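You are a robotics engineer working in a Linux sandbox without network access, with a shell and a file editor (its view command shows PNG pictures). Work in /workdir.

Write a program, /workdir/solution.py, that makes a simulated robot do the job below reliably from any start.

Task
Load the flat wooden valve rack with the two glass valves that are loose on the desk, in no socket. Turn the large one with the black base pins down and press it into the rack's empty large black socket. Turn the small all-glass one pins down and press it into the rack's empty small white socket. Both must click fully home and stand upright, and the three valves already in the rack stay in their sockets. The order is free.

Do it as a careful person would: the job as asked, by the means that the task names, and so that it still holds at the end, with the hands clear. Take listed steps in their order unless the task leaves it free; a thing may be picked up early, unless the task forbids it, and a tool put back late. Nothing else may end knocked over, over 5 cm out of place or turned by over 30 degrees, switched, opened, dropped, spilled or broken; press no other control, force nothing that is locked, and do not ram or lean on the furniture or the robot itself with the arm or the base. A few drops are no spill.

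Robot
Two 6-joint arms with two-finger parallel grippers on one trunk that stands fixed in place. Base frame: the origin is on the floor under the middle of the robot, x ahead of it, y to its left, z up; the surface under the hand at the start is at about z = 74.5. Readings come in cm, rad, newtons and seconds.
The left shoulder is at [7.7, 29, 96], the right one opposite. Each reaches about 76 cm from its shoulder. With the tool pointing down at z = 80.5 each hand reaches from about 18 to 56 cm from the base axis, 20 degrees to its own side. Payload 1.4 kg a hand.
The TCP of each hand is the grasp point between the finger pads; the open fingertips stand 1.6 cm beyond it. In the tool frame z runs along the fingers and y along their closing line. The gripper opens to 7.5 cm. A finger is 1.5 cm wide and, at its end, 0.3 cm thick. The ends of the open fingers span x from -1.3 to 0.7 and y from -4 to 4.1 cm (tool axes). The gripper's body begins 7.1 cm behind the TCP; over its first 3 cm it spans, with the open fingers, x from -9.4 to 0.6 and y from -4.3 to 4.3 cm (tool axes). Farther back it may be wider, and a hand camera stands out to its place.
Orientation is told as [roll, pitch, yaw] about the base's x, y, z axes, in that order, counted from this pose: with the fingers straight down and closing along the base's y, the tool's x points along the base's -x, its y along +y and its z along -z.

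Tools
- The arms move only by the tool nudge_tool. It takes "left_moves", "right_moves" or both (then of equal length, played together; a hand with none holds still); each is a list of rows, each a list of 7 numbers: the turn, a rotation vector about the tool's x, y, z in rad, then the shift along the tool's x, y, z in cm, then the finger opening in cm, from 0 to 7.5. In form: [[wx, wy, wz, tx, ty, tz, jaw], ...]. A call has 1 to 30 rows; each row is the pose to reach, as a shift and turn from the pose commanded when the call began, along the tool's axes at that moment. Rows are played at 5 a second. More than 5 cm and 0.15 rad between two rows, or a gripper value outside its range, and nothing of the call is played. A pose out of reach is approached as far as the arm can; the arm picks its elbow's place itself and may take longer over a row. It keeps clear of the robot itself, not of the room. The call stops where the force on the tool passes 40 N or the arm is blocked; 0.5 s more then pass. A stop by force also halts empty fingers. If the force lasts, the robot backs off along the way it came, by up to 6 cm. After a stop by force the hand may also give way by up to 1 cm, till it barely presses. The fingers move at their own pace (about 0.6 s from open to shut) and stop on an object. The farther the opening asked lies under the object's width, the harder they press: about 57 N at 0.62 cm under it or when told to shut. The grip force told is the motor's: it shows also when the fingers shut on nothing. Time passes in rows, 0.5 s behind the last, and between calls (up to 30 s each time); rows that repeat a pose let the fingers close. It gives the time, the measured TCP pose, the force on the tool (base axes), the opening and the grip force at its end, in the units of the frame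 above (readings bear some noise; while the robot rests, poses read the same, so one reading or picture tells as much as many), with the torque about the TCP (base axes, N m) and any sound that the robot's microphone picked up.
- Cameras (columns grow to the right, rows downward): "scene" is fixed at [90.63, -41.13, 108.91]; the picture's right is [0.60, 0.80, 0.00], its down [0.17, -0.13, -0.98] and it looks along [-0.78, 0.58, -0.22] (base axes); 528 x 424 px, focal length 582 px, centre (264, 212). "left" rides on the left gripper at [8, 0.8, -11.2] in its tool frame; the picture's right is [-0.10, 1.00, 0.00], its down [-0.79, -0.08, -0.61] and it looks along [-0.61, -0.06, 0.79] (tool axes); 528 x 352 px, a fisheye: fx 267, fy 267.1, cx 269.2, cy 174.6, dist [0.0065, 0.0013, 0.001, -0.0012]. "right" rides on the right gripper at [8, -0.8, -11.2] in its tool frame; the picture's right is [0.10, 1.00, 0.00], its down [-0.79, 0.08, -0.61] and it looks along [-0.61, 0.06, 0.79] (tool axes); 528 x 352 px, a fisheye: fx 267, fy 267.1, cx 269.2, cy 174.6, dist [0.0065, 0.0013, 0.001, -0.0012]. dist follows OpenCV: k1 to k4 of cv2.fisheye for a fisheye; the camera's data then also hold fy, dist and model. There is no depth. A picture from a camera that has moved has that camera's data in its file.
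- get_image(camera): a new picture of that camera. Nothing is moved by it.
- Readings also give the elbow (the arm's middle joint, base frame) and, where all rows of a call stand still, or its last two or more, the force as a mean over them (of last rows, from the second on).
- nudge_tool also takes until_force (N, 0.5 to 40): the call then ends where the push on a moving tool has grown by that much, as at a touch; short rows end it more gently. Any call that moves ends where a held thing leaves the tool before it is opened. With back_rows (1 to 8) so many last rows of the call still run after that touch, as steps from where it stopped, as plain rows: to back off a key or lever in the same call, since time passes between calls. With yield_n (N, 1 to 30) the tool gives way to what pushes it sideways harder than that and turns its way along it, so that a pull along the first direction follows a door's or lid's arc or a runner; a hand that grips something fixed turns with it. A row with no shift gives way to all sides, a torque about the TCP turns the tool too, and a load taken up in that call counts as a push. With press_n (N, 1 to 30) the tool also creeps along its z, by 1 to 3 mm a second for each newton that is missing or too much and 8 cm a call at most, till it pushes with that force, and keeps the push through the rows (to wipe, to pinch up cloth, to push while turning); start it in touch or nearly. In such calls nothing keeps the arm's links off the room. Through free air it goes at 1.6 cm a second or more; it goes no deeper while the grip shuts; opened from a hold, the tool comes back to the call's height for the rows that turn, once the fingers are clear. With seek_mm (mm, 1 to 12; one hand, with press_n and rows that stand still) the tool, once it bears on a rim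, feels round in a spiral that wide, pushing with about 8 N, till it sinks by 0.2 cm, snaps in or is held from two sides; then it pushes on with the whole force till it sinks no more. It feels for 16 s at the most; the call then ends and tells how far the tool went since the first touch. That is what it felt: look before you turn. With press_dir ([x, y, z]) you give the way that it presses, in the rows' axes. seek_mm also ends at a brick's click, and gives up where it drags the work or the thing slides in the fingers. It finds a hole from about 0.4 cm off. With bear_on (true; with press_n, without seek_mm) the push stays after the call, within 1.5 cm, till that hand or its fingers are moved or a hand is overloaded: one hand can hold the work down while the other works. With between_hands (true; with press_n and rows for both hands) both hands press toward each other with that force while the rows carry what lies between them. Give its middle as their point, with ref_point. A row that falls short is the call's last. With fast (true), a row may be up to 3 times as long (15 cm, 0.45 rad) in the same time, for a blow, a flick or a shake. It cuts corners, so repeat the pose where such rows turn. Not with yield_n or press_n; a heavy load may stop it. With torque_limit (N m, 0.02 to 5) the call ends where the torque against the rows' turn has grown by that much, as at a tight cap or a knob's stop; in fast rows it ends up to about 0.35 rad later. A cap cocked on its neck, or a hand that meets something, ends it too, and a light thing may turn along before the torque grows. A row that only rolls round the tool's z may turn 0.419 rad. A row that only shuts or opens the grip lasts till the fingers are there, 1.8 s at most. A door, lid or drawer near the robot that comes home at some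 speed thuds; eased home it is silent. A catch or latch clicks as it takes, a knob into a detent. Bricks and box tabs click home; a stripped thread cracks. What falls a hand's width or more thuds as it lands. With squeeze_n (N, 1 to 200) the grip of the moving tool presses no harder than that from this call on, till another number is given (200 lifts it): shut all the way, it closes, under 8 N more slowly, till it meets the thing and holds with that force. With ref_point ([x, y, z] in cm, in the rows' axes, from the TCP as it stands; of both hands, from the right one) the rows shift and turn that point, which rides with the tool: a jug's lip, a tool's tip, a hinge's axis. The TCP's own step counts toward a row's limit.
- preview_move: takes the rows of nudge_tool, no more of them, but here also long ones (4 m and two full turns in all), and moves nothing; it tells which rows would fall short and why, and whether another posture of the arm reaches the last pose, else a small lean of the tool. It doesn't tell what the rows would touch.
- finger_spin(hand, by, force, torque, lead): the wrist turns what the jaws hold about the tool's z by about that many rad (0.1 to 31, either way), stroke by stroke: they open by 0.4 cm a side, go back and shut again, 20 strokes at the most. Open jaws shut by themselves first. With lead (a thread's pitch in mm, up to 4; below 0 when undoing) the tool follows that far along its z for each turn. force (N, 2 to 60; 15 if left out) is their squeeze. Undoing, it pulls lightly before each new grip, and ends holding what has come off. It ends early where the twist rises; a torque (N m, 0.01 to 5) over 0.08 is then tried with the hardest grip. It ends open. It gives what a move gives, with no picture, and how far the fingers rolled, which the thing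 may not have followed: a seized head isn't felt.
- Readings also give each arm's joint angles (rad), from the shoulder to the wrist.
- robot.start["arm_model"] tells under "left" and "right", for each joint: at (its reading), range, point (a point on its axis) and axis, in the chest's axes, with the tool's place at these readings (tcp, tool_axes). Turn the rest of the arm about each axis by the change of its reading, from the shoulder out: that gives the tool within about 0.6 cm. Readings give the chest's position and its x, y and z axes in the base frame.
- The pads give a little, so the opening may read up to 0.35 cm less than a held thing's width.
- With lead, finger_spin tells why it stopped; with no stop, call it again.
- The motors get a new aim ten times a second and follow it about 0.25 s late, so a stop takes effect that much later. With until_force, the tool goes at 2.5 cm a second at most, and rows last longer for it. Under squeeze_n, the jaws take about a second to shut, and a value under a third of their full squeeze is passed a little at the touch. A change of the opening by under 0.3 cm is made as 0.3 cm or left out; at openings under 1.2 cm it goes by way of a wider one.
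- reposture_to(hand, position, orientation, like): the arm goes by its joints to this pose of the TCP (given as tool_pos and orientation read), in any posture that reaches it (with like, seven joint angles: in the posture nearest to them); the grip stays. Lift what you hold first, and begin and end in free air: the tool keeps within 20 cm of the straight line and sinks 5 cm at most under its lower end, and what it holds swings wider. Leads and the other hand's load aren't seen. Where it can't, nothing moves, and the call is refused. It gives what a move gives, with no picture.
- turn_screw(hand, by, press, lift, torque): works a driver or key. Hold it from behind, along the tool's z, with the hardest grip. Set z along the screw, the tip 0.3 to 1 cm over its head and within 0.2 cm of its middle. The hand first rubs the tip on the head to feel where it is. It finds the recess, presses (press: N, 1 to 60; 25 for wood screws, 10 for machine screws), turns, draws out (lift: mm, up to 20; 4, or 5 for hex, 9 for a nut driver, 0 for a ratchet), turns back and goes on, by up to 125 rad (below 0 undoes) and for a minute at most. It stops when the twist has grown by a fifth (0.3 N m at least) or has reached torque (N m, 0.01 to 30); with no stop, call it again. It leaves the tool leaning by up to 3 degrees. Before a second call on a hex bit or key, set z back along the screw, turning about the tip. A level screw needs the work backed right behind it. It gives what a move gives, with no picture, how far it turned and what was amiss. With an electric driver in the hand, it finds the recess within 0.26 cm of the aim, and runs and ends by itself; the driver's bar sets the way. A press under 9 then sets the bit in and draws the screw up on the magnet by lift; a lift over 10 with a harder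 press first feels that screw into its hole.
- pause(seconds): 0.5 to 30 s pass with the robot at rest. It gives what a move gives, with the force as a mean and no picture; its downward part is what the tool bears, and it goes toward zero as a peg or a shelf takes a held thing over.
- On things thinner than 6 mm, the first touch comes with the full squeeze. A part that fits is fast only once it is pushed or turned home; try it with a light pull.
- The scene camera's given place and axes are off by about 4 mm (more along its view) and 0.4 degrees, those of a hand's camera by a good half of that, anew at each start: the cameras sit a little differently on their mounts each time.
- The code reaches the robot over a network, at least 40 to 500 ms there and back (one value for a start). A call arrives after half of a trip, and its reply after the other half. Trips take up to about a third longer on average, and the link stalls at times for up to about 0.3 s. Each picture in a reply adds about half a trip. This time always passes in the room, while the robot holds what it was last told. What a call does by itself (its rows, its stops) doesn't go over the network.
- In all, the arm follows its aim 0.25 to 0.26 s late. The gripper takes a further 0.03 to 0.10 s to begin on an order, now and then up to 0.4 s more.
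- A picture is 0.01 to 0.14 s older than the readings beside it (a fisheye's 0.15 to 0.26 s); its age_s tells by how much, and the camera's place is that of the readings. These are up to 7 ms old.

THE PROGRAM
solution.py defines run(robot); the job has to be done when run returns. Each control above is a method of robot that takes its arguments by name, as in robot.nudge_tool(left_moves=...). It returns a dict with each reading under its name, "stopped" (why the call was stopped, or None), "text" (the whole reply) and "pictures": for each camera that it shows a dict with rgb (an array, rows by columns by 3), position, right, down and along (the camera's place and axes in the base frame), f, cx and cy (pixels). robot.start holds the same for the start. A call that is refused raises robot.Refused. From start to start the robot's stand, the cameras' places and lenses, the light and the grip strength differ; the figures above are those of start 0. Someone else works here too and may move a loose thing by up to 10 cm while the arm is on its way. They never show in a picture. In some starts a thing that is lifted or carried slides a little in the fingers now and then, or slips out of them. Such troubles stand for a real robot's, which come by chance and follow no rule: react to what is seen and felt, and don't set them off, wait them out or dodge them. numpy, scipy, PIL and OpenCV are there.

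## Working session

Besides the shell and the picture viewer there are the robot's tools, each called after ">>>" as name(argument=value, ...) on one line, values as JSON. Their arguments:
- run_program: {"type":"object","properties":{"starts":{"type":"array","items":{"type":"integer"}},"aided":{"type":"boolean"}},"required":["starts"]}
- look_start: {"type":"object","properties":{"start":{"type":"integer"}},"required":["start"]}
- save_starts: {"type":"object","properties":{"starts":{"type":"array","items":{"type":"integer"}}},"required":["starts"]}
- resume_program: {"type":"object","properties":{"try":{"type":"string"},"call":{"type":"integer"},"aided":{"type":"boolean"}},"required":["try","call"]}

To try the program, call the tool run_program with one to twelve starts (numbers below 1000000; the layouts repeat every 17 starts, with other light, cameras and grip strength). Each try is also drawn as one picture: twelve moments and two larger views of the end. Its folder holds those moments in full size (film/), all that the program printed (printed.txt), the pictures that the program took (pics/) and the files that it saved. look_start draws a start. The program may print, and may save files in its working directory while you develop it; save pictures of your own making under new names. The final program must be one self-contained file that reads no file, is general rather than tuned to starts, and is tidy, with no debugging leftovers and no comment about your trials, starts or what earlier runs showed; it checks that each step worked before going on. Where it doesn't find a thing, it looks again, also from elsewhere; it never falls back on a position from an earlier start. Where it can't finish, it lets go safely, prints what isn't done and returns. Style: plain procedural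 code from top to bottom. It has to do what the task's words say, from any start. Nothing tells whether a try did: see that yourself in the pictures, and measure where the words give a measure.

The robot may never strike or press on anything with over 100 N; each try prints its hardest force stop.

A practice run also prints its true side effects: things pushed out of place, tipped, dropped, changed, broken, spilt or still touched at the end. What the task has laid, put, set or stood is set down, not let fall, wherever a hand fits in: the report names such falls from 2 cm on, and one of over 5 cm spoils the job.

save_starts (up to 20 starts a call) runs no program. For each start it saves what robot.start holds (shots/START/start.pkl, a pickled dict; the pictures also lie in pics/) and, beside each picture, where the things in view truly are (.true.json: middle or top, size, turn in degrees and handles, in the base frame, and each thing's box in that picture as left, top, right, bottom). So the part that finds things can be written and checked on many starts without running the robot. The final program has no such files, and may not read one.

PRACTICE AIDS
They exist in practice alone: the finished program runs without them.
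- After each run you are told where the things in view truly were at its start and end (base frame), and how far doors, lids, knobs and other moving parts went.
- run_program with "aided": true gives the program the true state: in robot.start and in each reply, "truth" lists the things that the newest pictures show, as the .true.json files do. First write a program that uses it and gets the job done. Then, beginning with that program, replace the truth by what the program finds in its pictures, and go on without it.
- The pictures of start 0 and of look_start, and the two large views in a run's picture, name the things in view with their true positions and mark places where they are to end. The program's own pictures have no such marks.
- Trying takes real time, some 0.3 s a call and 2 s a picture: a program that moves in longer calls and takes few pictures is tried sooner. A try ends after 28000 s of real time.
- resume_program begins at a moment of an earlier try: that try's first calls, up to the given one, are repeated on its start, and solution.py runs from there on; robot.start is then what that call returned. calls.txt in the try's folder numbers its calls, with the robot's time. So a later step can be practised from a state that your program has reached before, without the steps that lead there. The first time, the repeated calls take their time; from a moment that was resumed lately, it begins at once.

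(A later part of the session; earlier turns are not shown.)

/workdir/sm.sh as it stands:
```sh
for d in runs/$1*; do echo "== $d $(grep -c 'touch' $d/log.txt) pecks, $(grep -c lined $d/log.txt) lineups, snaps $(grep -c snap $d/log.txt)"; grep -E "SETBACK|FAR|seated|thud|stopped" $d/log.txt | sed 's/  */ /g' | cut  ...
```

>>> run_program(starts=[3,4,5,6], aided=true)

```text
start 3: the program ran to its end; ended at 580 s after 237 calls; force stops 0; side effects: none; picture: runs/034_start3/film.png
truly, at the start (base frame, cm): right octal rack socket middle [53.0, 5.0, 77.5], turned -90.0 degrees; right noval rack socket middle [53.5, -6.0, 77.1], turned -90.0 degrees; driver valve middle [38.0, -12.0, 77.3], turned -90.0 degrees; power valve middle [38.0, 2.0, 79.2], turned -90.0 degrees; glass fuse middle [48.7, 1.0, 77.9], turned -90.0 degrees; spare rectifier valve middle [53.0, 11.0, 81.5], turned -90.0 degrees; spare preamp valve middle [53.5, -0.5, 79.8], turned -90.0 degrees; spare power valve middle [53.0, 17.0, 81.7], turned -90.0 degrees; valve rack middle [51.5, 5.0, 75.6], turned -90.0 degrees; dummy load middle [55.7, -34.0, 78.1], turned -90.0 degrees; amplifier plug middle [65.5, -22.8, 79.3], turned -90.0 degrees; speaker plug middle [47.8, -42.0, 75.2], turned -177.0 degrees; test button middle [66.7, -4.5, 82.2], slid to -0.0 (shut 0.0, open 0.2); bench outlet switch middle [65.9, -15.0, 78.4], turned to -12.0 degrees (shut -12.0, open 12.0); glass beaker middle [58.0, 25.5, 80.0], turned -90.0 degrees
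truly, at the end (base frame, cm): right octal rack socket middle [53.0, 5.0, 77.5], turned -90.0 degrees; right noval rack socket middle [53.5, -6.0, 77.1], turned -90.0 degrees; spare rectifier valve middle [53.0, 11.0, 81.5], turned -90.0 degrees; spare power valve middle [53.0, 17.0, 81.7], turned -90.0 degrees; power valve middle [53.0, 5.0, 81.7], turned 55.0 degrees; driver valve middle [53.6, -6.0, 79.8], turned 143.0 degrees; blackened fuse middle [48.7, -3.5, 77.9], turned -90.0 degrees; valve rack middle [51.5, 5.0, 75.6], turned -90.0 degrees; spare preamp valve middle [53.5, -0.5, 79.8], turned -90.0 degrees; glass beaker middle [58.0, 25.5, 80.0], turned -90.0 degrees; valve type knob middle [66.1, 7.0, 82.9], turned to -0.0 degrees (shut -50.0, open 100.0); valve tester switch middle [66.4, 15.0, 82.3], turned to -12.0 degrees (shut -12.0, open 12.0); bench outlet switch middle [65.9, -15.0, 78.4], turned to -12.0 degrees (shut -12.0, open 12.0); amplifier plug middle [65.5, -22.8, 79.3], turned -90.0 degrees; test button middle [66.7, -4.5, 82.2], slid to -0.0 (shut 0.0, open 0.2); dummy load middle [55.7, -34.0, 78.1], turned -90.0 degrees
truly, parts that move: test button slides from 0 (shut) to 2 (open) mm: -0 at the start, -0 to -0 on the way, -0 at the end; bench outlet switch turns from -12 (shut) to 12 (open) degrees: -12 at the start, -12 to -12 on the way, -12 at the end; valve type knob turns from -50 (shut) to 100 (open) degrees: -0 at the start, -0 to -0 on the way, -0 at the end; valve tester switch turns from -12 (shut) to 12 (open) degrees: -12 at the start, -12 to -12 on the way, -12 at the end
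Setback with the large valve: it is not where it was expected.
The large valve clicked home and stands 1 degrees off upright.
The small valve clicked home and stands 6 degrees off upright.

start 4: the program ran to its end; ended at 500 s after 232 calls; force stops 1, the hardest at 40 N; side effects: none; picture: runs/034_start4/film.png
truly, at the start (base frame, cm): right octal rack socket middle [53.0, 15.0, 77.5], turned -90.0 degrees; right noval rack socket middle [53.5, 4.0, 77.1], turned -90.0 degrees; power valve middle [38.0, 12.0, 79.2], turned -90.0 degrees; driver valve middle [38.0, -2.0, 77.3], turned -90.0 degrees; spare power valve middle [53.0, 27.0, 81.7], turned -90.0 degrees; spare rectifier valve middle [53.0, 21.0, 81.5], turned -90.0 degrees; glass fuse middle [48.7, 11.0, 77.9], turned -90.0 degrees; valve rack middle [51.5, 15.0, 75.6], turned -90.0 degrees; blackened fuse middle [48.7, 6.5, 77.9], turned -90.0 degrees; spare preamp valve middle [53.5, 9.5, 79.8], turned -90.0 degrees; glass beaker middle [58.0, 35.5, 80.0], turned -90.0 degrees; valve type knob middle [66.1, 17.0, 82.9], turned to -0.0 degrees (shut -50.0, open 100.0); lid middle [62.5, 46.0, 85.3], turned -80.0 degrees; dummy load middle [55.8, -24.0, 78.1], turned -90.0 degrees; test button middle [66.7, 5.5, 82.2], slid to -0.0 (shut 0.0, open 0.2); alcohol bottle middle [62.5, 46.0, 80.1], turned -80.0 degrees
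truly, at the end (base frame, cm): right octal rack socket middle [53.0, 15.0, 77.5], turned -90.0 degrees; right noval rack socket middle [53.6, 4.0, 77.1], turned -90.0 degrees; spare rectifier valve middle [53.0, 21.0, 81.5], turned -90.0 degrees; spare power valve middle [53.0, 27.0, 81.7], turned -90.0 degrees; power valve middle [53.0, 15.0, 81.7], turned 68.0 degrees; driver valve middle [53.6, 4.0, 79.7], turned 47.0 degrees; blackened fuse middle [48.8, 6.5, 77.9], turned -90.0 degrees; glass fuse middle [48.8, 11.0, 77.9], turned -90.0 degrees; valve rack middle [51.5, 15.0, 75.6], turned -90.0 degrees; spare preamp valve middle [53.6, 9.5, 79.8], turned -90.0 degrees; glass beaker middle [58.0, 35.5, 80.0], turned -90.0 degrees; valve tester switch middle [66.4, 25.0, 82.3], turned to -12.0 degrees (shut -12.0, open 12.0); valve type knob middle [66.1, 17.0, 82.9], turned to -0.0 degrees (shut -50.0, open 100.0); bench outlet switch middle [65.9, -5.0, 78.4], turned to -12.0 degrees (shut -12.0, open 12.0); test button middle [66.7, 5.5, 82.2], slid to -0.0 (shut 0.0, open 0.2); amplifier plug middle [65.5, -12.8, 79.3], turned -90.0 degrees
truly, parts that move: valve type knob turns from -50 (shut) to 100 (open) degrees: -0 at the start, -0 to -0 on the way, -0 at the end; test button slides from 0 (shut) to 2 (open) mm: -0 at the start, -0 to -0 on the way, -0 at the end; bench outlet switch turns from -12 (shut) to 12 (open) degrees: -12 at the start, -12 to -12 on the way, -12 at the end; valve tester switch turns from -12 (shut) to 12 (open) degrees: -12 at the start, -12 to -12 on the way, -12 at the end
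Setback with the large valve: it is not where it was expected.
The large valve clicked home and stands 2 degrees off upright.
The small valve clicked home and stands 1 degrees off upright.

start 5: the program ran to its end; ended at 498 s after 222 calls; force stops 0; side effects: none; picture: runs/034_start5/film.png
truly, at the start (base frame, cm): right octal rack socket middle [53.0, 10.0, 77.5], turned -90.0 degrees; right noval rack socket middle [53.5, -1.0, 77.1], turned -90.0 degrees; power valve middle [38.0, 7.0, 79.2], turned -90.0 degrees; driver valve middle [38.0, -7.0, 77.3], turned -90.0 degrees; spare rectifier valve middle [53.0, 16.0, 81.5], turned -90.0 degrees; spare power valve middle [53.0, 22.0, 81.7], turned -90.0 degrees; blackened fuse middle [48.7, 1.5, 77.9], turned -90.0 degrees; spare preamp valve middle [53.5, 4.5, 79.8], turned -90.0 degrees; valve rack middle [51.5, 10.0, 75.6], turned -90.0 degrees; dummy load middle [55.7, -29.0, 78.1], turned -90.0 degrees; glass beaker middle [58.0, 30.5, 80.0], turned -90.0 degrees; speaker plug middle [47.8, -37.0, 75.2], turned -177.0 degrees; amplifier plug middle [65.5, -17.8, 79.3], turned -90.0 degrees; bench outlet switch middle [65.9, -10.0, 78.4], turned to -12.0 degrees (shut -12.0, open 12.0); test button middle [66.7, 0.5, 82.2], slid to -0.0 (shut 0.0, open 0.2); lid middle [62.5, 41.0, 85.3], turned -80.0 degrees
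truly, at the end (base frame, cm): right octal rack socket middle [53.0, 10.0, 77.5], turned -90.0 degrees; right noval rack socket middle [53.5, -1.0, 77.1], turned -90.0 degrees; spare rectifier valve middle [53.0, 16.0, 81.5], turned -90.0 degrees; spare power valve middle [53.0, 22.0, 81.7], turned -90.0 degrees; power valve middle [53.0, 10.0, 81.7], turned 52.0 degrees; driver valve middle [53.5, -1.0, 79.7], turned 154.0 degrees; blackened fuse middle [48.7, 1.5, 77.9], turned -90.0 degrees; valve rack middle [51.5, 10.0, 75.6], turned -90.0 degrees; spare preamp valve middle [53.5, 4.5, 79.8], turned -90.0 degrees; glass beaker middle [58.0, 30.5, 80.0], turned -90.0 degrees; valve type knob middle [66.1, 12.0, 82.9], turned to -0.0 degrees (shut -50.0, open 100.0); valve tester switch middle [66.4, 20.0, 82.3], turned to -12.0 degrees (shut -12.0, open 12.0); bench outlet switch middle [65.9, -10.0, 78.4], turned to -12.0 degrees (shut -12.0, open 12.0); amplifier plug middle [65.5, -17.8, 79.3], turned -90.0 degrees; test button middle [66.7, 0.5, 82.2], slid to -0.0 (shut 0.0, open 0.2); dummy load middle [55.7, -29.0, 78.1], turned -90.0 degrees
truly, parts that move: bench outlet switch turns from -12 (shut) to 12 (open) degrees: -12 at the start, -12 to -12 on the way, -12 at the end; test button slides from 0 (shut) to 2 (open) mm: -0 at the start, -0 to -0 on the way, -0 at the end; valve type knob turns from -50 (shut) to 100 (open) degrees: -0 at the start, -0 to -0 on the way, -0 at the end; valve tester switch turns from -12 (shut) to 12 (open) degrees: -12 at the start, -12 to -12 on the way, -12 at the end
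Setback with the small valve: it is not where it was expected.
The large valve clicked home and stands 2 degrees off upright.
The small valve clicked home and stands 7 degrees off upright.

start 6: the program ran to its end; ended at 516 s after 241 calls; force stops 0; side effects: none; picture: runs/034_start6/film.png
truly, at the start (base frame, cm): right octal rack socket middle [53.0, 5.0, 77.5], turned -90.0 degrees; right noval rack socket middle [53.5, -6.0, 77.1], turned -90.0 degrees; driver valve middle [38.0, -12.0, 77.3], turned -90.0 degrees; power valve middle [38.0, 2.0, 79.2], turned -90.0 degrees; blackened fuse middle [48.7, -3.5, 77.9], turned -90.0 degrees; dummy load middle [55.7, -34.0, 78.1], turned -90.0 degrees; glass fuse middle [48.7, 1.0, 77.9], turned -90.0 degrees; spare rectifier valve middle [53.0, 11.0, 81.5], turned -90.0 degrees; spare preamp valve middle [53.5, -0.5, 79.8], turned -90.0 degrees; spare power valve middle [53.0, 17.0, 81.7], turned -90.0 degrees; speaker plug middle [47.8, -42.0, 75.2], turned -177.0 degrees; valve rack middle [51.5, 5.0, 75.6], turned -90.0 degrees; amplifier plug middle [65.5, -22.8, 79.3], turned -90.0 degrees; bench outlet switch middle [65.9, -15.0, 78.4], turned to -12.0 degrees (shut -12.0, open 12.0); test button middle [66.7, -4.5, 82.2], slid to -0.0 (shut 0.0, open 0.2); glass beaker middle [58.0, 25.5, 80.0], turned -90.0 degrees
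truly, at the end (base frame, cm): right octal rack socket middle [53.0, 5.0, 77.5], turned -90.0 degrees; right noval rack socket middle [53.5, -6.0, 77.1], turned -90.0 degrees; spare rectifier valve middle [53.0, 11.0, 81.5], turned -90.0 degrees; spare power valve middle [53.0, 17.0, 81.7], turned -90.0 degrees; power valve middle [53.0, 5.0, 81.7], turned 0.0 degrees; driver valve middle [53.5, -6.0, 79.7], turned 141.0 degrees; blackened fuse middle [48.7, -3.5, 77.9], turned -90.0 degrees; glass fuse middle [48.7, 1.0, 77.9], turned -90.0 degrees; valve rack middle [51.5, 5.0, 75.6], turned -90.0 degrees; spare preamp valve middle [53.5, -0.5, 79.8], turned -90.0 degrees; glass beaker middle [58.0, 25.5, 80.0], turned -90.0 degrees; valve tester switch middle [66.4, 15.0, 82.3], turned to -12.0 degrees (shut -12.0, open 12.0); valve type knob middle [66.1, 7.0, 82.9], turned to -0.0 degrees (shut -50.0, open 100.0); bench outlet switch middle [65.9, -15.0, 78.4], turned to -12.0 degrees (shut -12.0, open 12.0); test button middle [66.7, -4.5, 82.2], slid to -0.0 (shut 0.0, open 0.2); amplifier plug middle [65.5, -22.8, 79.3], turned -90.0 degrees
truly, parts that move: bench outlet switch turns from -12 (shut) to 12 (open) degrees: -12 at the start, -12 to -12 on the way, -12 at the end; test button slides from 0 (shut) to 2 (open) mm: -0 at the start, -0 to -0 on the way, -0 at the end; valve tester switch turns from -12 (shut) to 12 (open) degrees: -12 at the start, -12 to -12 on the way, -12 at the end; valve type knob turns from -50 (shut) to 100 (open) degrees: -0 at the start, -0 to -0 on the way, -0 at the end
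Setback with the large valve: it is not where it was expected.
The large valve clicked home and stands 10 degrees off upright.
The small valve clicked home and stands 3 degrees off upright.
```

```bash
cd /workdir; sh sm.sh 034; for d in runs/034*; do echo $d; grep -E "HOOK|stands|near|STOP|stopped" $d/log.txt | sed 's/  */ /g' | cut -c1-130 | grep -v "near.* 1 0.[4-9]"; done
```

```text
== runs/034_start3 3 pecks, 4 lineups, snaps 2
SETBACK it is not where it was expected
== runs/034_start4 2 pecks, 5 lineups, snaps 2
SETBACK it is not where it was expected
FAR [ 0.72 -0.09 0.97 -2.7 0.75 6.33]
FAR [ 0.91 -1.73 2.39 -8.08 0.45 6.24]
FAR [ 1.35 -4.94 9.03 -4.86 1.87 -0.59]
#213 l t=474 [52.65 5.71 81.6 ] F [1.7, -1.2, 2.5] j 1.94 ([53.6, 4.0, 79.7], 0) heard: snap stops so far: 1, the hardest at 40 N stopped in row 2 (left hand): the force 
== runs/034_start5 2 pecks, 4 lineups, snaps 2
SETBACK it is not where it was expected
== runs/034_start6 5 pecks, 4 lineups, snaps 2
SETBACK it is not where it was expected
runs/034_start3
 near [[ 0.03 0.03 -0.1 ] [ 0.04 0.02 -0.11]] 3 0.55 [38.2 1.86 79.43]
HOOK moved [-7.21 1.77 0. ]
 near [[-0.61 -0.26 0.17] [-0.62 -0.24 0.17]] 3 0.12 [38.9 2.14 79.4 ]
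 near [[-0.14 0.09 0.05] [-0.13 0.06 0.05]] 3 0.61 [30.96 3.59 79.51]
 near [[-0.34 0.76 0.7 ] [-0.44 0.87 0.75]] 3 0.65 [37. 12.84 85.67]
 stands [-0.58 -0.03] 0.60 0.54 [-0.16 0.03 0.25] [ 0.25 0.44 -0.3 ] T[0. 0. 3.4] 0
 near [[-0.64 -0.29 0.44] [-0.63 -0.28 0.44]] 3 0.55 [ 38.86 -12.72 77.46]
HOOK slide [0. 4.96 0. ] [ 0.13 -0. 0.35]
 near [[ 0.13 -0.34 0.91] [ 0.09 -0.59 0.92]] 3 0.60 [ 36.99 -12.29 94.98]
HOOK slide [0. 0.16 0. ] [0.19 0. 0.4 ]
HOOK
 stands [3.46 1.4 ] 0.51 0.65 [ 0.02 -0.09 -0.22] [0.08 0.1 0.16] T[0.2 0.1 2.25] 5
 stands [0.69 0.62] 0.48 0.67 [-0.04 -0.15 -0.23] [-0.12 0.11 0.1 ] T[0.1 0. 2.25] 1
 stands [-1.06 0.57] 0.58 0.57 [-0.34 0.01 0.06] [-0.28 0.03 -0.16] T[0. 0. 3.4] 0
 stands [-4.91 -2.83] 0.50 0.63 [-0.38 -0.14 -0.3 ] [-0.14 0.13 -0.1 ] T[0.1 0. 2.25] 1
runs/034_start4
 near [[-0.24 0.3 0.01] [-0.25 0.28 0.01]] 3 0.64 [36.87 13.86 79.33]
HOOK moved [-7.77 3.03 0. ]
 near [[ 1.22 0.15 -0.44] [ 1.21 0.14 -0.44]] 3 0.11 [35.96 12.64 79.25]
 near [[-0.32 0.2 -0.03] [-0.34 0.2 -0.03]] 3 0.58 [29.09 16.24 79.49]
 near [[-0.4 0.02 -0.34] [-0.31 0.03 -0.38]] 3 0.61 [29.08 13.43 90.38]
 stands [-0.06 -0.12] 0.59 0.45 [-0.08 0.04 0.3 ] [-0.16 0.1 0.4 ] T[0. 0. 3.4] 0
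 near [[ 0.02 0.15 -0.02] [ 0. 0.15 -0.02]] 3 0.55 [37.29 -0.54 77.4 ]
HOOK slide [ 0. -1.68 0. ] [ 0.11 -0. 0.29]
 near [[-0.21 -0.18 -0.12] [-0.14 -0.45 -0.16]] 3 0.55 [29.53 13.26 90.82]
HOOK slide [ 0. -7.9 0. ] [0.18 0. 0.37]
HOOK
#213 l t=474 [52.65 5.71 81.6 ] F [1.7, -1.2, 2.5] j 1.94 ([53.6, 4.0, 79.7], 0) heard: snap stops so far: 1, the hardest at 40 N 
 stands [-0.65 -0.04] 0.57 0.66 [ 0.01 -0.06 0.1 ] [-0.28 -0.17 0.2 ] T[0. 0. 2.15] 0
 stands [ 1.7 -1.38] 0.62 0.54 [-0.26 -0.04 0.17] [ 0.18 -0.02 0.17] T[0. 0. 3.4] 0
 stands [-1.2 0.67] 0.45 0.60 [-0.22 -0.05 -0.14] [0.14 0.06 0.11] T[0. 0. 2.15] 0
runs/034_start5
 near [[-0.2 0.33 0.12] [-0.19 0.25 0.11]] 3 0.56 [36.38 7.57 79.27]
HOOK slide [ 0. -6.77 0. ] [ 0.03 -0. 0.08]
 near [[-0.23 1.37 0.54] [-0.67 0.58 0.67]] 3 0.58 [34.49 15.49 89.5 ]
HOOK slide [0. 4.26 0. ] [0.01 0. 0.02]
HOOK
 stands [ 0.18 -0.5 ] 0.58 0.57 [-0.09 0.1 0.27] [-0.1 0.34 -0.11] T[0. 0. 3.4] 0
 near [[-0.54 -0.48 0.31] [-0.53 -0.45 0.31]] 3 0.58 [36.37 -7.53 77.36]
HOOK moved [ 4.41 -1.99 0. ]
 near [[ 1.02 -0.36 -0.41] [ 1.02 -0.36 -0.41]] 3 0.13 [35.41 -6.11 77.5 ]
 near [[-0.61 -0.52 0.6 ] [-0.61 -0.51 0.6 ]] 3 0.59 [40.67 -9.84 77.12]
 near [[-0.13 -0.49 0.69] [-0.23 -0.66 0.74]] 3 0.56 [36.79 -4.48 89.36]
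 stands [0.15 0.29] 0.54 0.66 [-0.02 -0.49 -0.43] [-0.17 -0.17 0.18] T[0. 0. 2.15] 1
 stands [-1.68 0.63] 0.59 0.57 [-0.31 0.17 -0.1 ] [-0.15 0.16 -0.14] T[0. 0. 3.4] 0
 stands [-5.73 -3.19] 0.49 0.63 [-0.23 -0.27 -0.5 ] [-0.04 -0.07 -0.15] T[0. 0. 2.15] 1
runs/034_start6
 near [[-0.16 0.22 0.22] [-0.16 0.19 0.22]] 3 0.57 [38.16 4.14 79.12]
HOOK moved [-3.81 2.76 0. ]
 near [[-0.07 1.87 -0.01] [-0.07 1.86 -0.01]] 3 0.17 [36.85 5.17 79.31]
 near [[-0.21 0.37 0.16] [-0.22 0.32 0.16]] 3 0.66 [34.06 6.74 79.22]
 near [[-0.48 0.29 0.55] [-0.75 0.61 0.67]] 3 0.60 [28.71 12.47 90.02]
 stands [-0.3 -0.03] 0.60 0.57 [-0.06 0.08 0.21] [ 0.14 0.54 -0.03] T[0. 0. 3.4] 0
 near [[-0.58 -0.44 0.33] [-0.58 -0.42 0.33]] 3 0.53 [ 38.86 -10.95 77.37]
HOOK slide [0. 5.7 0. ] [-0.25 0. -0.7 ]
 near [[-0.66 0.04 -0.07] [-0.72 -0.51 -0.07]] 3 0.61 [40.48 -7.36 88.45]
HOOK slide [0. 9.05 0. ] [-0.13 0. -0.24]
HOOK
 stands [0.32 0.59] 0.46 0.66 [-0.13 -0.31 -0.21] [-0.07 0.12 0.09] T[0. 0. 2.15] 1
 stands [-8.73 5.24] 0.60 0.59 [-0.23 0.03 0.05] [-0.71 0.26 -0.22] T[0. 0. 3.4] 0
 stands [1.27 2.17] 0.44 0.63 [-0.21 -0.14 -0.29] [-0.07 -0.02 0.08] T[0. 0. 2.15] 1
```

```bash
cd /workdir; ls; ls src; wc -l src/*; cat mk.sh fin.sh
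```

```text
__pycache__
c1.py
c2.py
c3.py
c4.py
dev.py
e1.py
e2.py
e3.py
e4.py
e4h.py
e5.py
e5h.py
e5p.py
e6.py
fin.sh
fit1.py
k1.py
k2.py
k3.py
k4.py
k5.py
k6.py
lg.sh
mk.sh
mont.py
o1.py
ov.py
p1.py
p10.py
p11.py
p12.py
p13.py
p14.py
p15.py
p16.py
p17.py
p18.py
p19.py
p2.py
p20.py
p21.py
p22.py
p23.py
p24.py
p25.py
p26.py
p27.py
p28.py
p29.py
p3.py
p30.py
p31.py
p32.py
p33.py
p34.py
p35.py
p36.py
p37.py
p38.py
p39.py
p4.py
p40.py
p41.py
p42.py
p5.py
p6.py
p7.py
p8.py
p9.py
pics
runs
s1.py
shots
show_truth.py
sm.sh
solution.py
src
src_old1
src_old2
src_old3
src_old4
src_old5
start0
t1.py
t2.py
t3.py
v
view.py
y_drop.py
y_f.py
y_prev.py
y_tilt.py
a_0.py
a_1const.py
a_head.py
b_cam.py
c_cal.py
d_move.py
e_sock.py
f_valve.py
g_plan.py
h_insert.py
i_steps.py
x_dbg.py
   22 src/a_0.py
   52 src/a_1const.py
  135 src/a_head.py
  124 src/b_cam.py
  101 src/c_cal.py
  173 src/d_move.py
   70 src/e_sock.py
  120 src/f_valve.py
  118 src/g_plan.py
  144 src/h_insert.py
  218 src/i_steps.py
   25 src/x_dbg.py
 1302 total
cat src/[a-i]_*.py src/x_dbg.py "$@" > solution.py
cat src/[a-i]_*.py | grep -v '#DBG' | python -c "
import sys,re
s=sys.stdin.read()
s=re.sub(r'\n{4,}','\n\n\n',s).rstrip()+'\n'
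open('solution.py','w').write(s)"
python -m py_compile solution.py; wc -l solution.py
```

```bash
cd /workdir; cat src/a_*.py src/b_*.py src/c_*.py
```

```text
"""Loads the valve rack with the two loose valves.

The hand cameras are first calibrated on the desk's grain. Each valve is then picked up by its pin end and passed to
the other hand, which takes it by the head and turns it pins down. Both cameras line it up over its socket; it is
set down on spot after spot until the pins sink, and pressed until it clicks.
"""

from itertools import product

import cv2
import numpy as np
from scipy.ndimage import maximum_filter1d
from scipy.spatial import cKDTree
from scipy.spatial.transform import Rotation

HANDS = ("left", "right")
OTHER = {"left": "right", "right": "left"}
SIDE = {"left": 1, "right": -1}
JOINTS = [0, 1, 3, 4, 5, 6]
UP = np.array([0.0, 0.0, 1.0])
DOWN = np.diag([-1.0, 1.0, -1.0])

# The gripper in the tool frame (cm): a finger's corners as (x, outward from its pad, z), and the rigid parts.
FINGER = [(-0.3, 0, 1.7), (0.4, 0.3, 1.7), (0.7, 0, 0.0), (0.8, 1.2, -2.5), (0.8, 0, -7.1), (0.8, 2.9, -6.0),
          (-1.4, 0, 0.0), (-6.0, 0, -6.5), (-6.0, 2.9, -6.5)]
PALM = np.array([(x, y, z) for x in (-9.4, 0.6) for y in (-5.0, 5.0) for z in (-7.1, -20.0)])
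CAMERA = np.array([(x, y, z) for x in (6.0, 10.0) for y in (-2.8, 2.8) for z in (-9.2, -13.2)])

# The joints' stiffness (N m per rad), and how far friction keeps each behind its aim (rad).
STIFFNESS = np.array([80.0, 80, 80, 10, 10, 10])
STICK = np.radians([0.2, 0.68, 0.36, 0.25, 0.25, 0.25])
WIND_UP = np.radians([0.7, 0, 0, 0, 1.2, 1.2])

# Spread of an arm's errors: joint offsets, joint give (rad per N m), the camera mount's turn and shift; joint play.
ERROR_SPREAD = np.r_[np.radians([2, 2, 2, 3, 3, 3, 0.01, 0.15, 0.2, 0.6, 0.6, 0.6]), [0.004] * 3, [0.2] * 3]
PLAY_SPREAD = np.radians([0.15, 0.1, 0.1, 0.2, 0.2, 0.2])

# The desk in front of the robot, as a grid of cells.
DESK_HEIGHT, DESK_CORNER, DESK_CELLS, CELL = 74.5, np.array([18.0, -30.0]), (240, 560), 0.125

# Survey poses of the left hand (the right one's are mirrored): yaw, lean, sideways tip, x, y, z.
SURVEY = [(0, 0, 0, 34, 10, 95), (-70, 10, 0, 38, 9, 93), (35, 15, 0, 38, 12, 93), (-25, 25, 0, 48, 8, 94),
          (-100, 25, 0, 40, 2, 94), (-20, 15, 30, 40, 4, 95), (-40, 15, -30, 38, 12, 95)]

SURVEY_SHIFTS = [(0, 3, 0), (-3, -4, 1), (-2, 9, 1), (-7, 3, 2)]

# The two kinds of valve and their sockets (cm). Lengths run along the valve from the top of its glass.
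# "collar" is the place and radius of a ring that shows well: the edge of the black base, or the lower mica disc.
# "sinking" is how far the hand has sunk at some pushes (N) if the pins are in their holes, not on the socket's top.
LARGE = {"name": "large valve", "radius": 1.53, "foot": 1.6, "collar": (6.0, 1.58), "body": 8.05, "length": 9.4,
         "rounding": (1.15, 0.2), "head_grip": 2.5, "foot_grip": 7.0, "dark_end": (6.2, 8.0), "sinking": {9: 0.6},
         "ring": 0.87, "pins": np.arange(0, 360, 45.0), "socket_radius": 1.64, "socket_top": 3.8,
         "socket_height": 1.6, "dark": True}
SMALL = {"name": "small valve", "radius": 1.03, "foot": 1.03, "collar": (3.75, 0.93), "body": 4.9, "length": 5.6,
         "rounding": (0.8, 0.3), "head_grip": 1.4, "foot_grip": 4.75, "dark_end": (0.1, 1.1),
         "sinking": {9: 0.2, 12: 0.38}, "ring": 0.585, "pins": np.arange(36, 360, 36.0), "socket_radius": 1.1,
         "socket_top": 3.1, "socket_height": 0.9, "dark": False}
KINDS = (LARGE, SMALL)

# Blocks to keep out of, measured from the large socket: along the rack, across it, and the height over the desk.
# They stand for the rack with its fuses, the row of seated valves, and whatever is behind the rack.
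BLOCKS = [(-15, 15, -6, 8, 4.5), (-7, 14, -1.6, 1.6, 12.0), (-60, 60, 8, 60, 10.0), (16, 60, 1, 60, 11.0)]

state = {}


class Setback(Exception):
    """A step did not work out; the message says why."""


class Lost(Setback):
    """A valve or its socket is not where it was thought to be."""


# ---------------------------------------------------------------- geometry

def turn(vector):
    return Rotation.from_rotvec(vector).as_matrix()


def turn_of(matrix):
    return Rotation.from_matrix(matrix).as_rotvec()


def about_z(degrees):
    return turn([0, 0, np.radians(degrees)])


def unit(vector):
    return vector / np.linalg.norm(vector, axis=-1, keepdims=True)


def heading_of(vector):
    return np.degrees(np.arctan2(vector[1], vector[0]))


def nearest_turn(matrix):
    u, _, v = np.linalg.svd(np.array(matrix, float))
    return u @ v


def align(a, b):
    """The least turn that takes the direction a to the direction b."""
    normal = np.cross(a, b) + 1e-12
    return turn(unit(normal) * np.arctan2(np.linalg.norm(normal), np.dot(a, b)))


def axis_of(valve):
    """A valve is told by its two ends, the top of its glass and the tip of its pins."""
    return unit(valve[1] - valve[0])


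def axes_along(axis):
    """Axes whose z is the given one and whose x points as far down as it can."""
    x = unit(np.cross(axis, np.cross([0.01, 0, -1.0], axis)))
    return np.stack([x, np.cross(axis, x), axis], 1)


def circle(radius, degrees):
    angles = np.radians(degrees)
    return np.stack([radius * np.cos(angles), radius * np.sin(angles), 0 * angles * radius], -1)


def filled(corners, spacing):
    """Points spread over a convex part."""
    shares = np.linspace(0, 1, int(8 / spacing) + 1)[:, None, None, None]
    points = (corners[:, None] * shares + corners[None] * (1 - shares)).reshape(-1, 3)
    return points[np.unique(np.round(points / spacing), axis=0, return_index=True)[1]]


def hand_parts(opening):
    """The corners of each part of a hand, in the tool frame."""
    fingers = [np.array([(x, side * (opening / 2 + out), z) for x, out, z in FINGER]) for side in (-1, 1)]
    return fingers + [PALM, CAMERA]


def hand_points(opening, spacing=1.5):
    return np.vstack([np.vstack([part, filled(part, spacing)]) for part in hand_parts(opening)])


def leaning(yaw, lean):
    """Tool axes with the fingers down, leaning by `lean` degrees toward the heading `yaw`."""
    return about_z(yaw) @ turn([0, -np.radians(lean), 0]) @ DOWN


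# ---------------------------------------------------------------- arms

def forward(hand, q):
    """Tool axes, TCP, and the points and axes of the six joints at the joint angles q."""
    model, chest = state["model"][hand], state["chest"]
    R, shift, points, axes = np.eye(3), np.zeros(3), [], []
    for angle, k in zip(q, JOINTS):
        axis, point = unit(np.array(model["axis"][k])), np.array(model["point"][k])
        points.append(R @ point + shift + chest)
        axes.append(R @ axis)
        step = turn(axis * (angle - model["at"][k]))
        shift, R = shift + R @ (point - step @ point), R @ step
    tool = nearest_turn(model["tool_axes"]).T
    return R @ tool, R @ model["tcp"] + shift + chest, np.array(points), np.array(axes)


def inverse(hand, R, p):
    """Joint angles for (arrays of) tool poses, and how far they stay from the joints' ends (rad)."""
    model = state["model"][hand]
    P, A, at, ends = (np.array(model[k])[JOINTS] for k in ("point", "axis", "at", "range"))
    side, out = A[0, 2], np.cross(A[1], UP)
    wrist = P[4] + A[4] * np.dot(P[5] - P[4], A[4])
    chain = np.array([P[1], P[2], P[3], wrist]) - P[0]
    chain = np.c_[chain @ out, chain[:, 2]]
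    links = np.diff(chain, axis=0)
    length, slope = np.linalg.norm(links, axis=1), np.arctan2(*links.T) % (2 * np.pi)
    slope[0] = np.arctan2(*links[0])
    W = p + R @ (np.array(model["tool_axes"]) @ (wrist - model["tcp"])) - P[0] - state["chest"]
    heading, z = np.arctan2(W[..., 1], W[..., 0]), R[..., 2]
    radial = np.stack([np.cos(heading), np.sin(heading), 0 * heading], -1)
    pitch = (np.arctan2((z * radial).sum(-1), z[..., 2]) + 1) % (2 * np.pi) - 1
    swing = np.arcsin(np.clip((z * np.cross(UP, radial)).sum(-1), -1, 1))
    r = np.hypot(W[..., 0], W[..., 1]) - length[2] * np.sin(pitch) - chain[0, 0]
    h = W[..., 2] - length[2] * np.cos(pitch) - chain[0, 1]
    cosine = (r * r + h * h - length[0] ** 2 - length[1] ** 2) / (2 * length[0] * length[1])
    bend = np.arccos(np.clip(cosine, -1, 1))
    lift = np.arctan2(r, h) - np.arctan2(length[1] * np.sin(bend), length[0] + length[1] * np.cos(bend))
    x = radial * np.cos(pitch)[..., None] - UP * np.sin(pitch)[..., None]
    roll = np.arctan2((np.cross(x, R[..., 0]) * z).sum(-1), (x * R[..., 0]).sum(-1))
    q = np.stack([side * heading, at[1] + lift - slope[0], at[2] + bend - slope[1] + slope[0],
                  at[3] + pitch - lift - bend - slope[2] + slope[1], np.pi / 2 - side * swing, side * roll], -1)
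    margin = np.minimum(np.minimum(q - ends[:, 0], ends[:, 1] - q).min(-1), bend - 0.2)
    return q, np.where(np.abs(cosine) < 1, margin, -np.abs(cosine))


def read_pose(hand):
    reading = state["reading"]
    R = Rotation.from_euler("xyz", reading[hand + "_orientation"]).as_matrix() @ DOWN
    return R, np.array(reading[hand + "_tool_pos"], float)


def read_joints(hand):
    """The joint angles that belong to the tool's reading, which is finer than the joints' own."""
    return inverse(hand, *read_pose(hand))[0]


def weight_torques(hand, q):
    """Rough torques (N m) that the arm's own weight puts on its joints."""
    R, _, P, A = forward(hand, q)
    masses = [(1, 1.4, (P[1] + P[2]) / 2), (2, 1.0, (P[2] + P[3]) / 2), (3, 0.5, P[4]), (5, 0.9, P[5] + 4 * R[:, 2])]
    return np.array([sum(-0.0981 * mass * A[j] @ np.cross(at - P[j], UP) for last, mass, at in masses if last >= j)
                     for j in range(6)])


# ---------------------------------------------------------------- cameras

def project(view, points):
    """Pixels of base-frame points in a hand camera's picture."""
    X = (np.asarray(points, float) - view["c"]) @ view["R"]
    r = np.hypot(X[..., 0], X[..., 1]) + 1e-9
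    angle = np.arctan2(r, X[..., 2])
    scale = angle * np.polyval(view["lens"], angle * angle) / r
    return view["centre"] + view["focal"] * X[..., :2] * scale[..., None]


def own_rays(view, pixels):
    """Rays through pixels, in the camera's own axes."""
    xy = (np.asarray(pixels, float) - view["centre"]) / view["focal"]
    bent = np.linalg.norm(xy, axis=-1, keepdims=True) + 1e-9
    angle = bent
    for _ in range(4):
        angle = bent / np.polyval(view["lens"], angle * angle)
    return np.concatenate([xy / bent * np.sin(angle), np.cos(angle)], -1)


def joint_errors(hand, load):
    errors = state["errors"][hand]
    return errors[:6] + errors[6:12] * load


def true_pose(hand):
    q = read_joints(hand)
    return forward(hand, q + joint_errors(hand, weight_torques(hand, q)))[:2]


def place_view(view):
    """Sets the camera's true place from the joint readings and what is known of their errors."""
    hand = view["hand"]
    errors = state["errors"][hand]
    R, p, points, axes = forward(hand, view["q"] + joint_errors(hand, view["load"]) + view["play"])
    view["tool"] = R, p
    view["R"] = R @ turn(errors[12:15]) @ view["mount"][0]
    view["c"] = p + R @ (view["mount"][1] + errors[15:18])
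    view["by_joint"] = np.vstack([axes.T, np.cross(axes, view["c"] - points).T])


def free_pixels(view):
    """Mask of the pixels that the lens's rim, the camera's own gripper and the other, if empty, leave free."""
    mask = np.zeros(view["rgb"].shape[:2], np.uint8)
    cv2.circle(mask, tuple(int(v) for v in view["centre"]), int(1.06 * view["focal"][0]), 1, -1)
    for hand in {view["hand"]} | set(HANDS) - {state["holder"]}:
        R, p = true_pose(hand)
        for part in hand_parts(state["reading"][hand + "_opening"])[:3 if hand == view["hand"] else 4]:
            points = filled(part, 1.5)
            points = np.vstack([part, points]) @ R.T + p
            points = points[unit(points - view["c"]) @ view["R"][:, 2] > 0.3]
            if len(points):
                cv2.fillPoly(mask, [cv2.convexHull(project(view, points).astype(np.int32))], 0)
    return cv2.erode(mask, np.ones((7, 7), np.uint8)).astype(np.float32)


def make_view(hand, picture):
    R, p = read_pose(hand)
    q = read_joints(hand)
    axes = nearest_turn([picture["right"], picture["down"], picture["along"]]).T
    view = {"hand": hand, "q": q, "load": weight_torques(hand, q), "play": np.zeros(6),
            "mount": (R.T @ axes, R.T @ (picture["position"] - p)), "rgb": np.asarray(picture["rgb"], np.float32),
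            "centre": np.array([picture["cx"], picture["cy"]]) - 0.5, "focal": np.array([picture["f"], picture["fy"]]),
            "lens": np.r_[np.array(picture["dist"])[::-1], 1.0]}
    place_view(view)
    view["free"] = free_pixels(view)
    return view


def look(hand):
    return make_view(hand, state["robot"].get_image(camera=hand)["pictures"][hand])


def sample(image, pixels):
    """An image's values at arrays of pixels."""
    flat = np.asarray(pixels, np.float32).reshape(-1, 2)
    padded = np.resize(flat, (len(flat) // 1000 + 1, 1000, 2))
    values = cv2.remap(image, padded, None, cv2.INTER_LINEAR, borderMode=cv2.BORDER_CONSTANT)
    return values.reshape((-1,) + image.shape[2:])[:len(flat)].reshape(pixels.shape[:-1] + image.shape[2:])


def backdrop(view, empty):
    """An earlier picture from about the same place, laid onto this one."""
    pixels = np.stack(np.indices(view["free"].shape)[::-1], -1)
    return sample(np.log(empty["rgb"] + 25), project(empty, view["c"] + 38 * own_rays(view, pixels) @ view["R"].T))


def edge_map(view, blur=0):
    """Per pixel, how strong an edge is and (as a doubled angle) which way it runs."""
    if ("edges", blur) not in view:
        image = cv2.GaussianBlur(np.log(view["rgb"] + 25) - view.get("backdrop", 0), (0, 0), 0.7)
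        image = image - 0.5 * image.mean(2, keepdims=True)
        dx, dy = (cv2.Sobel(image, cv2.CV_32F, *order, scale=1 / 8) for order in ((1, 0), (0, 1)))
        doubled = np.dstack([(dx * dx - dy * dy).sum(2), (2 * dx * dy).sum(2)])
        strength = np.sqrt((dx * dx + dy * dy).sum(2, keepdims=True)) + 1e-6
        edges = doubled / strength ** 2 * np.log1p(strength / 0.02) * view["free"][..., None]
        view["edges", blur] = cv2.GaussianBlur(edges, (0, 0), blur) if blur else edges
    return view["edges", blur]


def edge_score(view, points, normals, blur=0):
    """How well an edge runs through each point, across its normal, and how far each point is in sight."""
    pixels = project(view, points)
    n = unit(project(view, points + 0.05 * normals) - pixels)
    doubled = np.stack([n[..., 0] ** 2 - n[..., 1] ** 2, 2 * n[..., 0] * n[..., 1]], -1)
    on, off = ((sample(edge_map(view, blur), pixels + out * n) * doubled).sum(-1) for out in (0, 3 + 2 * blur))
    return on - 0.5 * np.maximum(off, 0), sample(view["free"], pixels)


def best_of(score, start, spread, rounds=14, count=300):
    """Climbs a score that takes many candidates at once, by sampling ever nearer round the best ones."""
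    random = np.random.default_rng(0)
    best, shape = np.array(start, float), np.diag(spread)
    middle = best
    for _ in range(rounds):
        candidates = np.vstack([best, middle, middle + random.normal(size=(count, len(best))) @ shape])
        scores = score(candidates)
        elite = candidates[np.argsort(-scores)[:count // 8]]
        best, middle = elite[0], elite.mean(0)
        shape = np.linalg.cholesky(0.3 * shape.T @ shape + np.cov(elite.T)).T
    return best, scores.max()


# ---------------------------------------------------------------- calibration on the desk's grain

def desk_points(cells):
    cells = np.asarray(cells, float)
    return np.concatenate([DESK_CORNER + cells * CELL, np.full(cells.shape[:-1] + (1,), state["desk"])], -1)


def grain_map(view):
    """The picture laid flat on the desk, with only its fine pattern left, and where that is valid."""
    points = desk_points(np.stack(np.indices(DESK_CELLS), -1))
    pixels = project(view, points).astype(np.float32)
    valid = cv2.remap(cv2.erode(view["free"].astype(np.uint8), np.ones((5, 5))), pixels, None, cv2.INTER_NEAREST)
    valid &= unit(view["c"] - points)[..., 2] > 0.45
    flat = cv2.remap(np.log(view["rgb"].mean(2) + 10), pixels, None, cv2.INTER_CUBIC, borderMode=cv2.BORDER_REPLICATE)
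    fine = cv2.GaussianBlur(flat, (0, 0), 0.9) - cv2.GaussianBlur(flat, (0, 0), 4)
    return fine / np.sqrt(cv2.GaussianBlur(fine * fine, (0, 0), 6) + 0.005 ** 2) * valid, valid


def match_grain(first, second, reach):
    """Patches of one grain map found again in another: both places and a weight matrix for each."""
    half, found = 18, []
    padded = np.pad(second[0], reach)
    whole = [cv2.erode(valid, np.ones((2 * half, 2 * half), np.uint8), borderValue=0) for _, valid in (first, second)]
    for i in range(half, DESK_CELLS[0] - half, 24):
        for j in range(half, DESK_CELLS[1] - half, 30):
            if not (whole[0][i, j] and second[1][i, j]):
                continue
            score = cv2.matchTemplate(padded[i - half:i + half + 2 * reach + 1, j - half:j + half + 2 * reach + 1],
                                      first[0][i - half:i + half + 1, j - half:j + half + 1], cv2.TM_CCORR)
            score /= (2 * half + 1) ** 2
            a, b = np.unravel_index(score.argmax(), score.shape)
            if score[a, b] < 0.25 or min(a, b) < 1 or max(a, b) >= 2 * reach:
                continue
            s = score[a - 1:a + 2, b - 1:b + 2].astype(float)
            cross = (s[2, 2] + s[0, 0] - s[0, 2] - s[2, 0]) / 4
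            bend = -np.array([[s[0, 1] + s[2, 1] - 2 * s[1, 1], cross], [cross, s[1, 0] + s[1, 2] - 2 * s[1, 1]]])
            if np.linalg.eigvalsh(bend)[0] > 1e-3:
                shift = np.array([a, b]) - reach + np.linalg.solve(bend, [s[2, 1] - s[0, 1], s[1, 2] - s[1, 0]]) / 2
                found.append([i, j, i + shift[0], j + shift[1], *np.linalg.cholesky(bend).T.ravel()])
    if len(found) < 8:
        return np.zeros((0, 8))
    found = np.array(found)
    warp, agree = cv2.estimateAffine2D(found[:, :2].copy(), found[:, 2:4].copy(), ransacReprojThreshold=3)
    if warp is None or agree.sum() < 8 or np.abs(warp[:, :2] - np.eye(2)).max() > 0.2:
        return np.zeros((0, 8))
    return found[agree.ravel() > 0]


def desk_hits(view, rays, column, size):
    """Where rays meet the desk, and the derivatives of that by all unknowns of the calibration."""
    d = rays @ view["R"].T
    reach = (state["desk"] - view["c"][2]) / d[:, 2]
    along = np.eye(3)[:2] - (d[:, :2] / d[:, 2:])[:, :, None] * UP
    by_turn = along @ np.cross(np.eye(3)[None], (d * reach[:, None])[:, None]).transpose(0, 2, 1)
    by_joint = np.concatenate([by_turn, along], 2) @ view["by_joint"]
    J = np.zeros((len(d), 2, size))
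    first = 18 * HANDS.index(view["hand"])
    J[:, :, first:first + 18] = np.concatenate(
        [by_joint, by_joint * view["load"], by_turn @ view["tool"][0], along @ view["tool"][0]], 2)
    J[:, :, 36] = d[:, :2] / d[:, 2:]
    J[:, :, column:column + 6] = by_joint
    return view["c"][:2] + d[:, :2] * reach[:, None], J


def calibrate(views, reaches):
    """Fits the joints' and camera mounts' errors so that all pictures agree on the desk's grain.
    Returns the number of patches that each picture shares with the others."""
    size = 37 + 6 * len(views)
    spread = np.r_[ERROR_SPREAD, ERROR_SPREAD, 0.15, np.tile(PLAY_SPREAD, len(views))]
    expected = np.r_[np.zeros(36), DESK_HEIGHT, np.zeros(size - 37)]
    for reach in reaches:
        maps = [grain_map(view) for view in views]
        links, shared = [], np.zeros(len(views), int)
        for i in range(len(views)):
            for j in range(i):
                found = match_grain(maps[i], maps[j], reach)
                if len(found):
                    rays = [own_rays(views[k], project(views[k], desk_points(found[:, c:c + 2])))
                            for k, c in ((i, 0), (j, 2))]
                    links.append((i, j, *rays, found[:, 4:].reshape(-1, 2, 2) / 0.03))
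                    shared[[i, j]] += len(found)
        for soft in np.geomspace(reach, 1.5, 8):
            x = np.r_[state["errors"]["left"], state["errors"]["right"], state["desk"],
                      np.ravel([view["play"] for view in views])]
            H, g = np.diag(spread ** -2), (x - expected) / spread ** 2
            for i, j, rays_i, rays_j, weight in links:
                a, Ja = desk_hits(views[i], rays_i, 37 + 6 * i, size)
                b, Jb = desk_hits(views[j], rays_j, 37 + 6 * j, size)
                miss = (weight @ (a - b)[..., None])[..., 0]
                trust = 1 / (1 + (miss * miss).sum(1) / soft ** 2)
                J = (weight @ (Ja - Jb) * trust[:, None, None]).reshape(-1, size)
                H += J.T @ J
                g += J.T @ (miss * trust[:, None]).ravel()
            x -= np.linalg.solve(H, g)
            state["errors"], state["desk"] = {"left": x[:18], "right": x[18:36]}, x[36]
            for view, play in zip(views, x[37:].reshape(-1, 6)):
                view["play"] = play
                place_view(view)
    return shared
```

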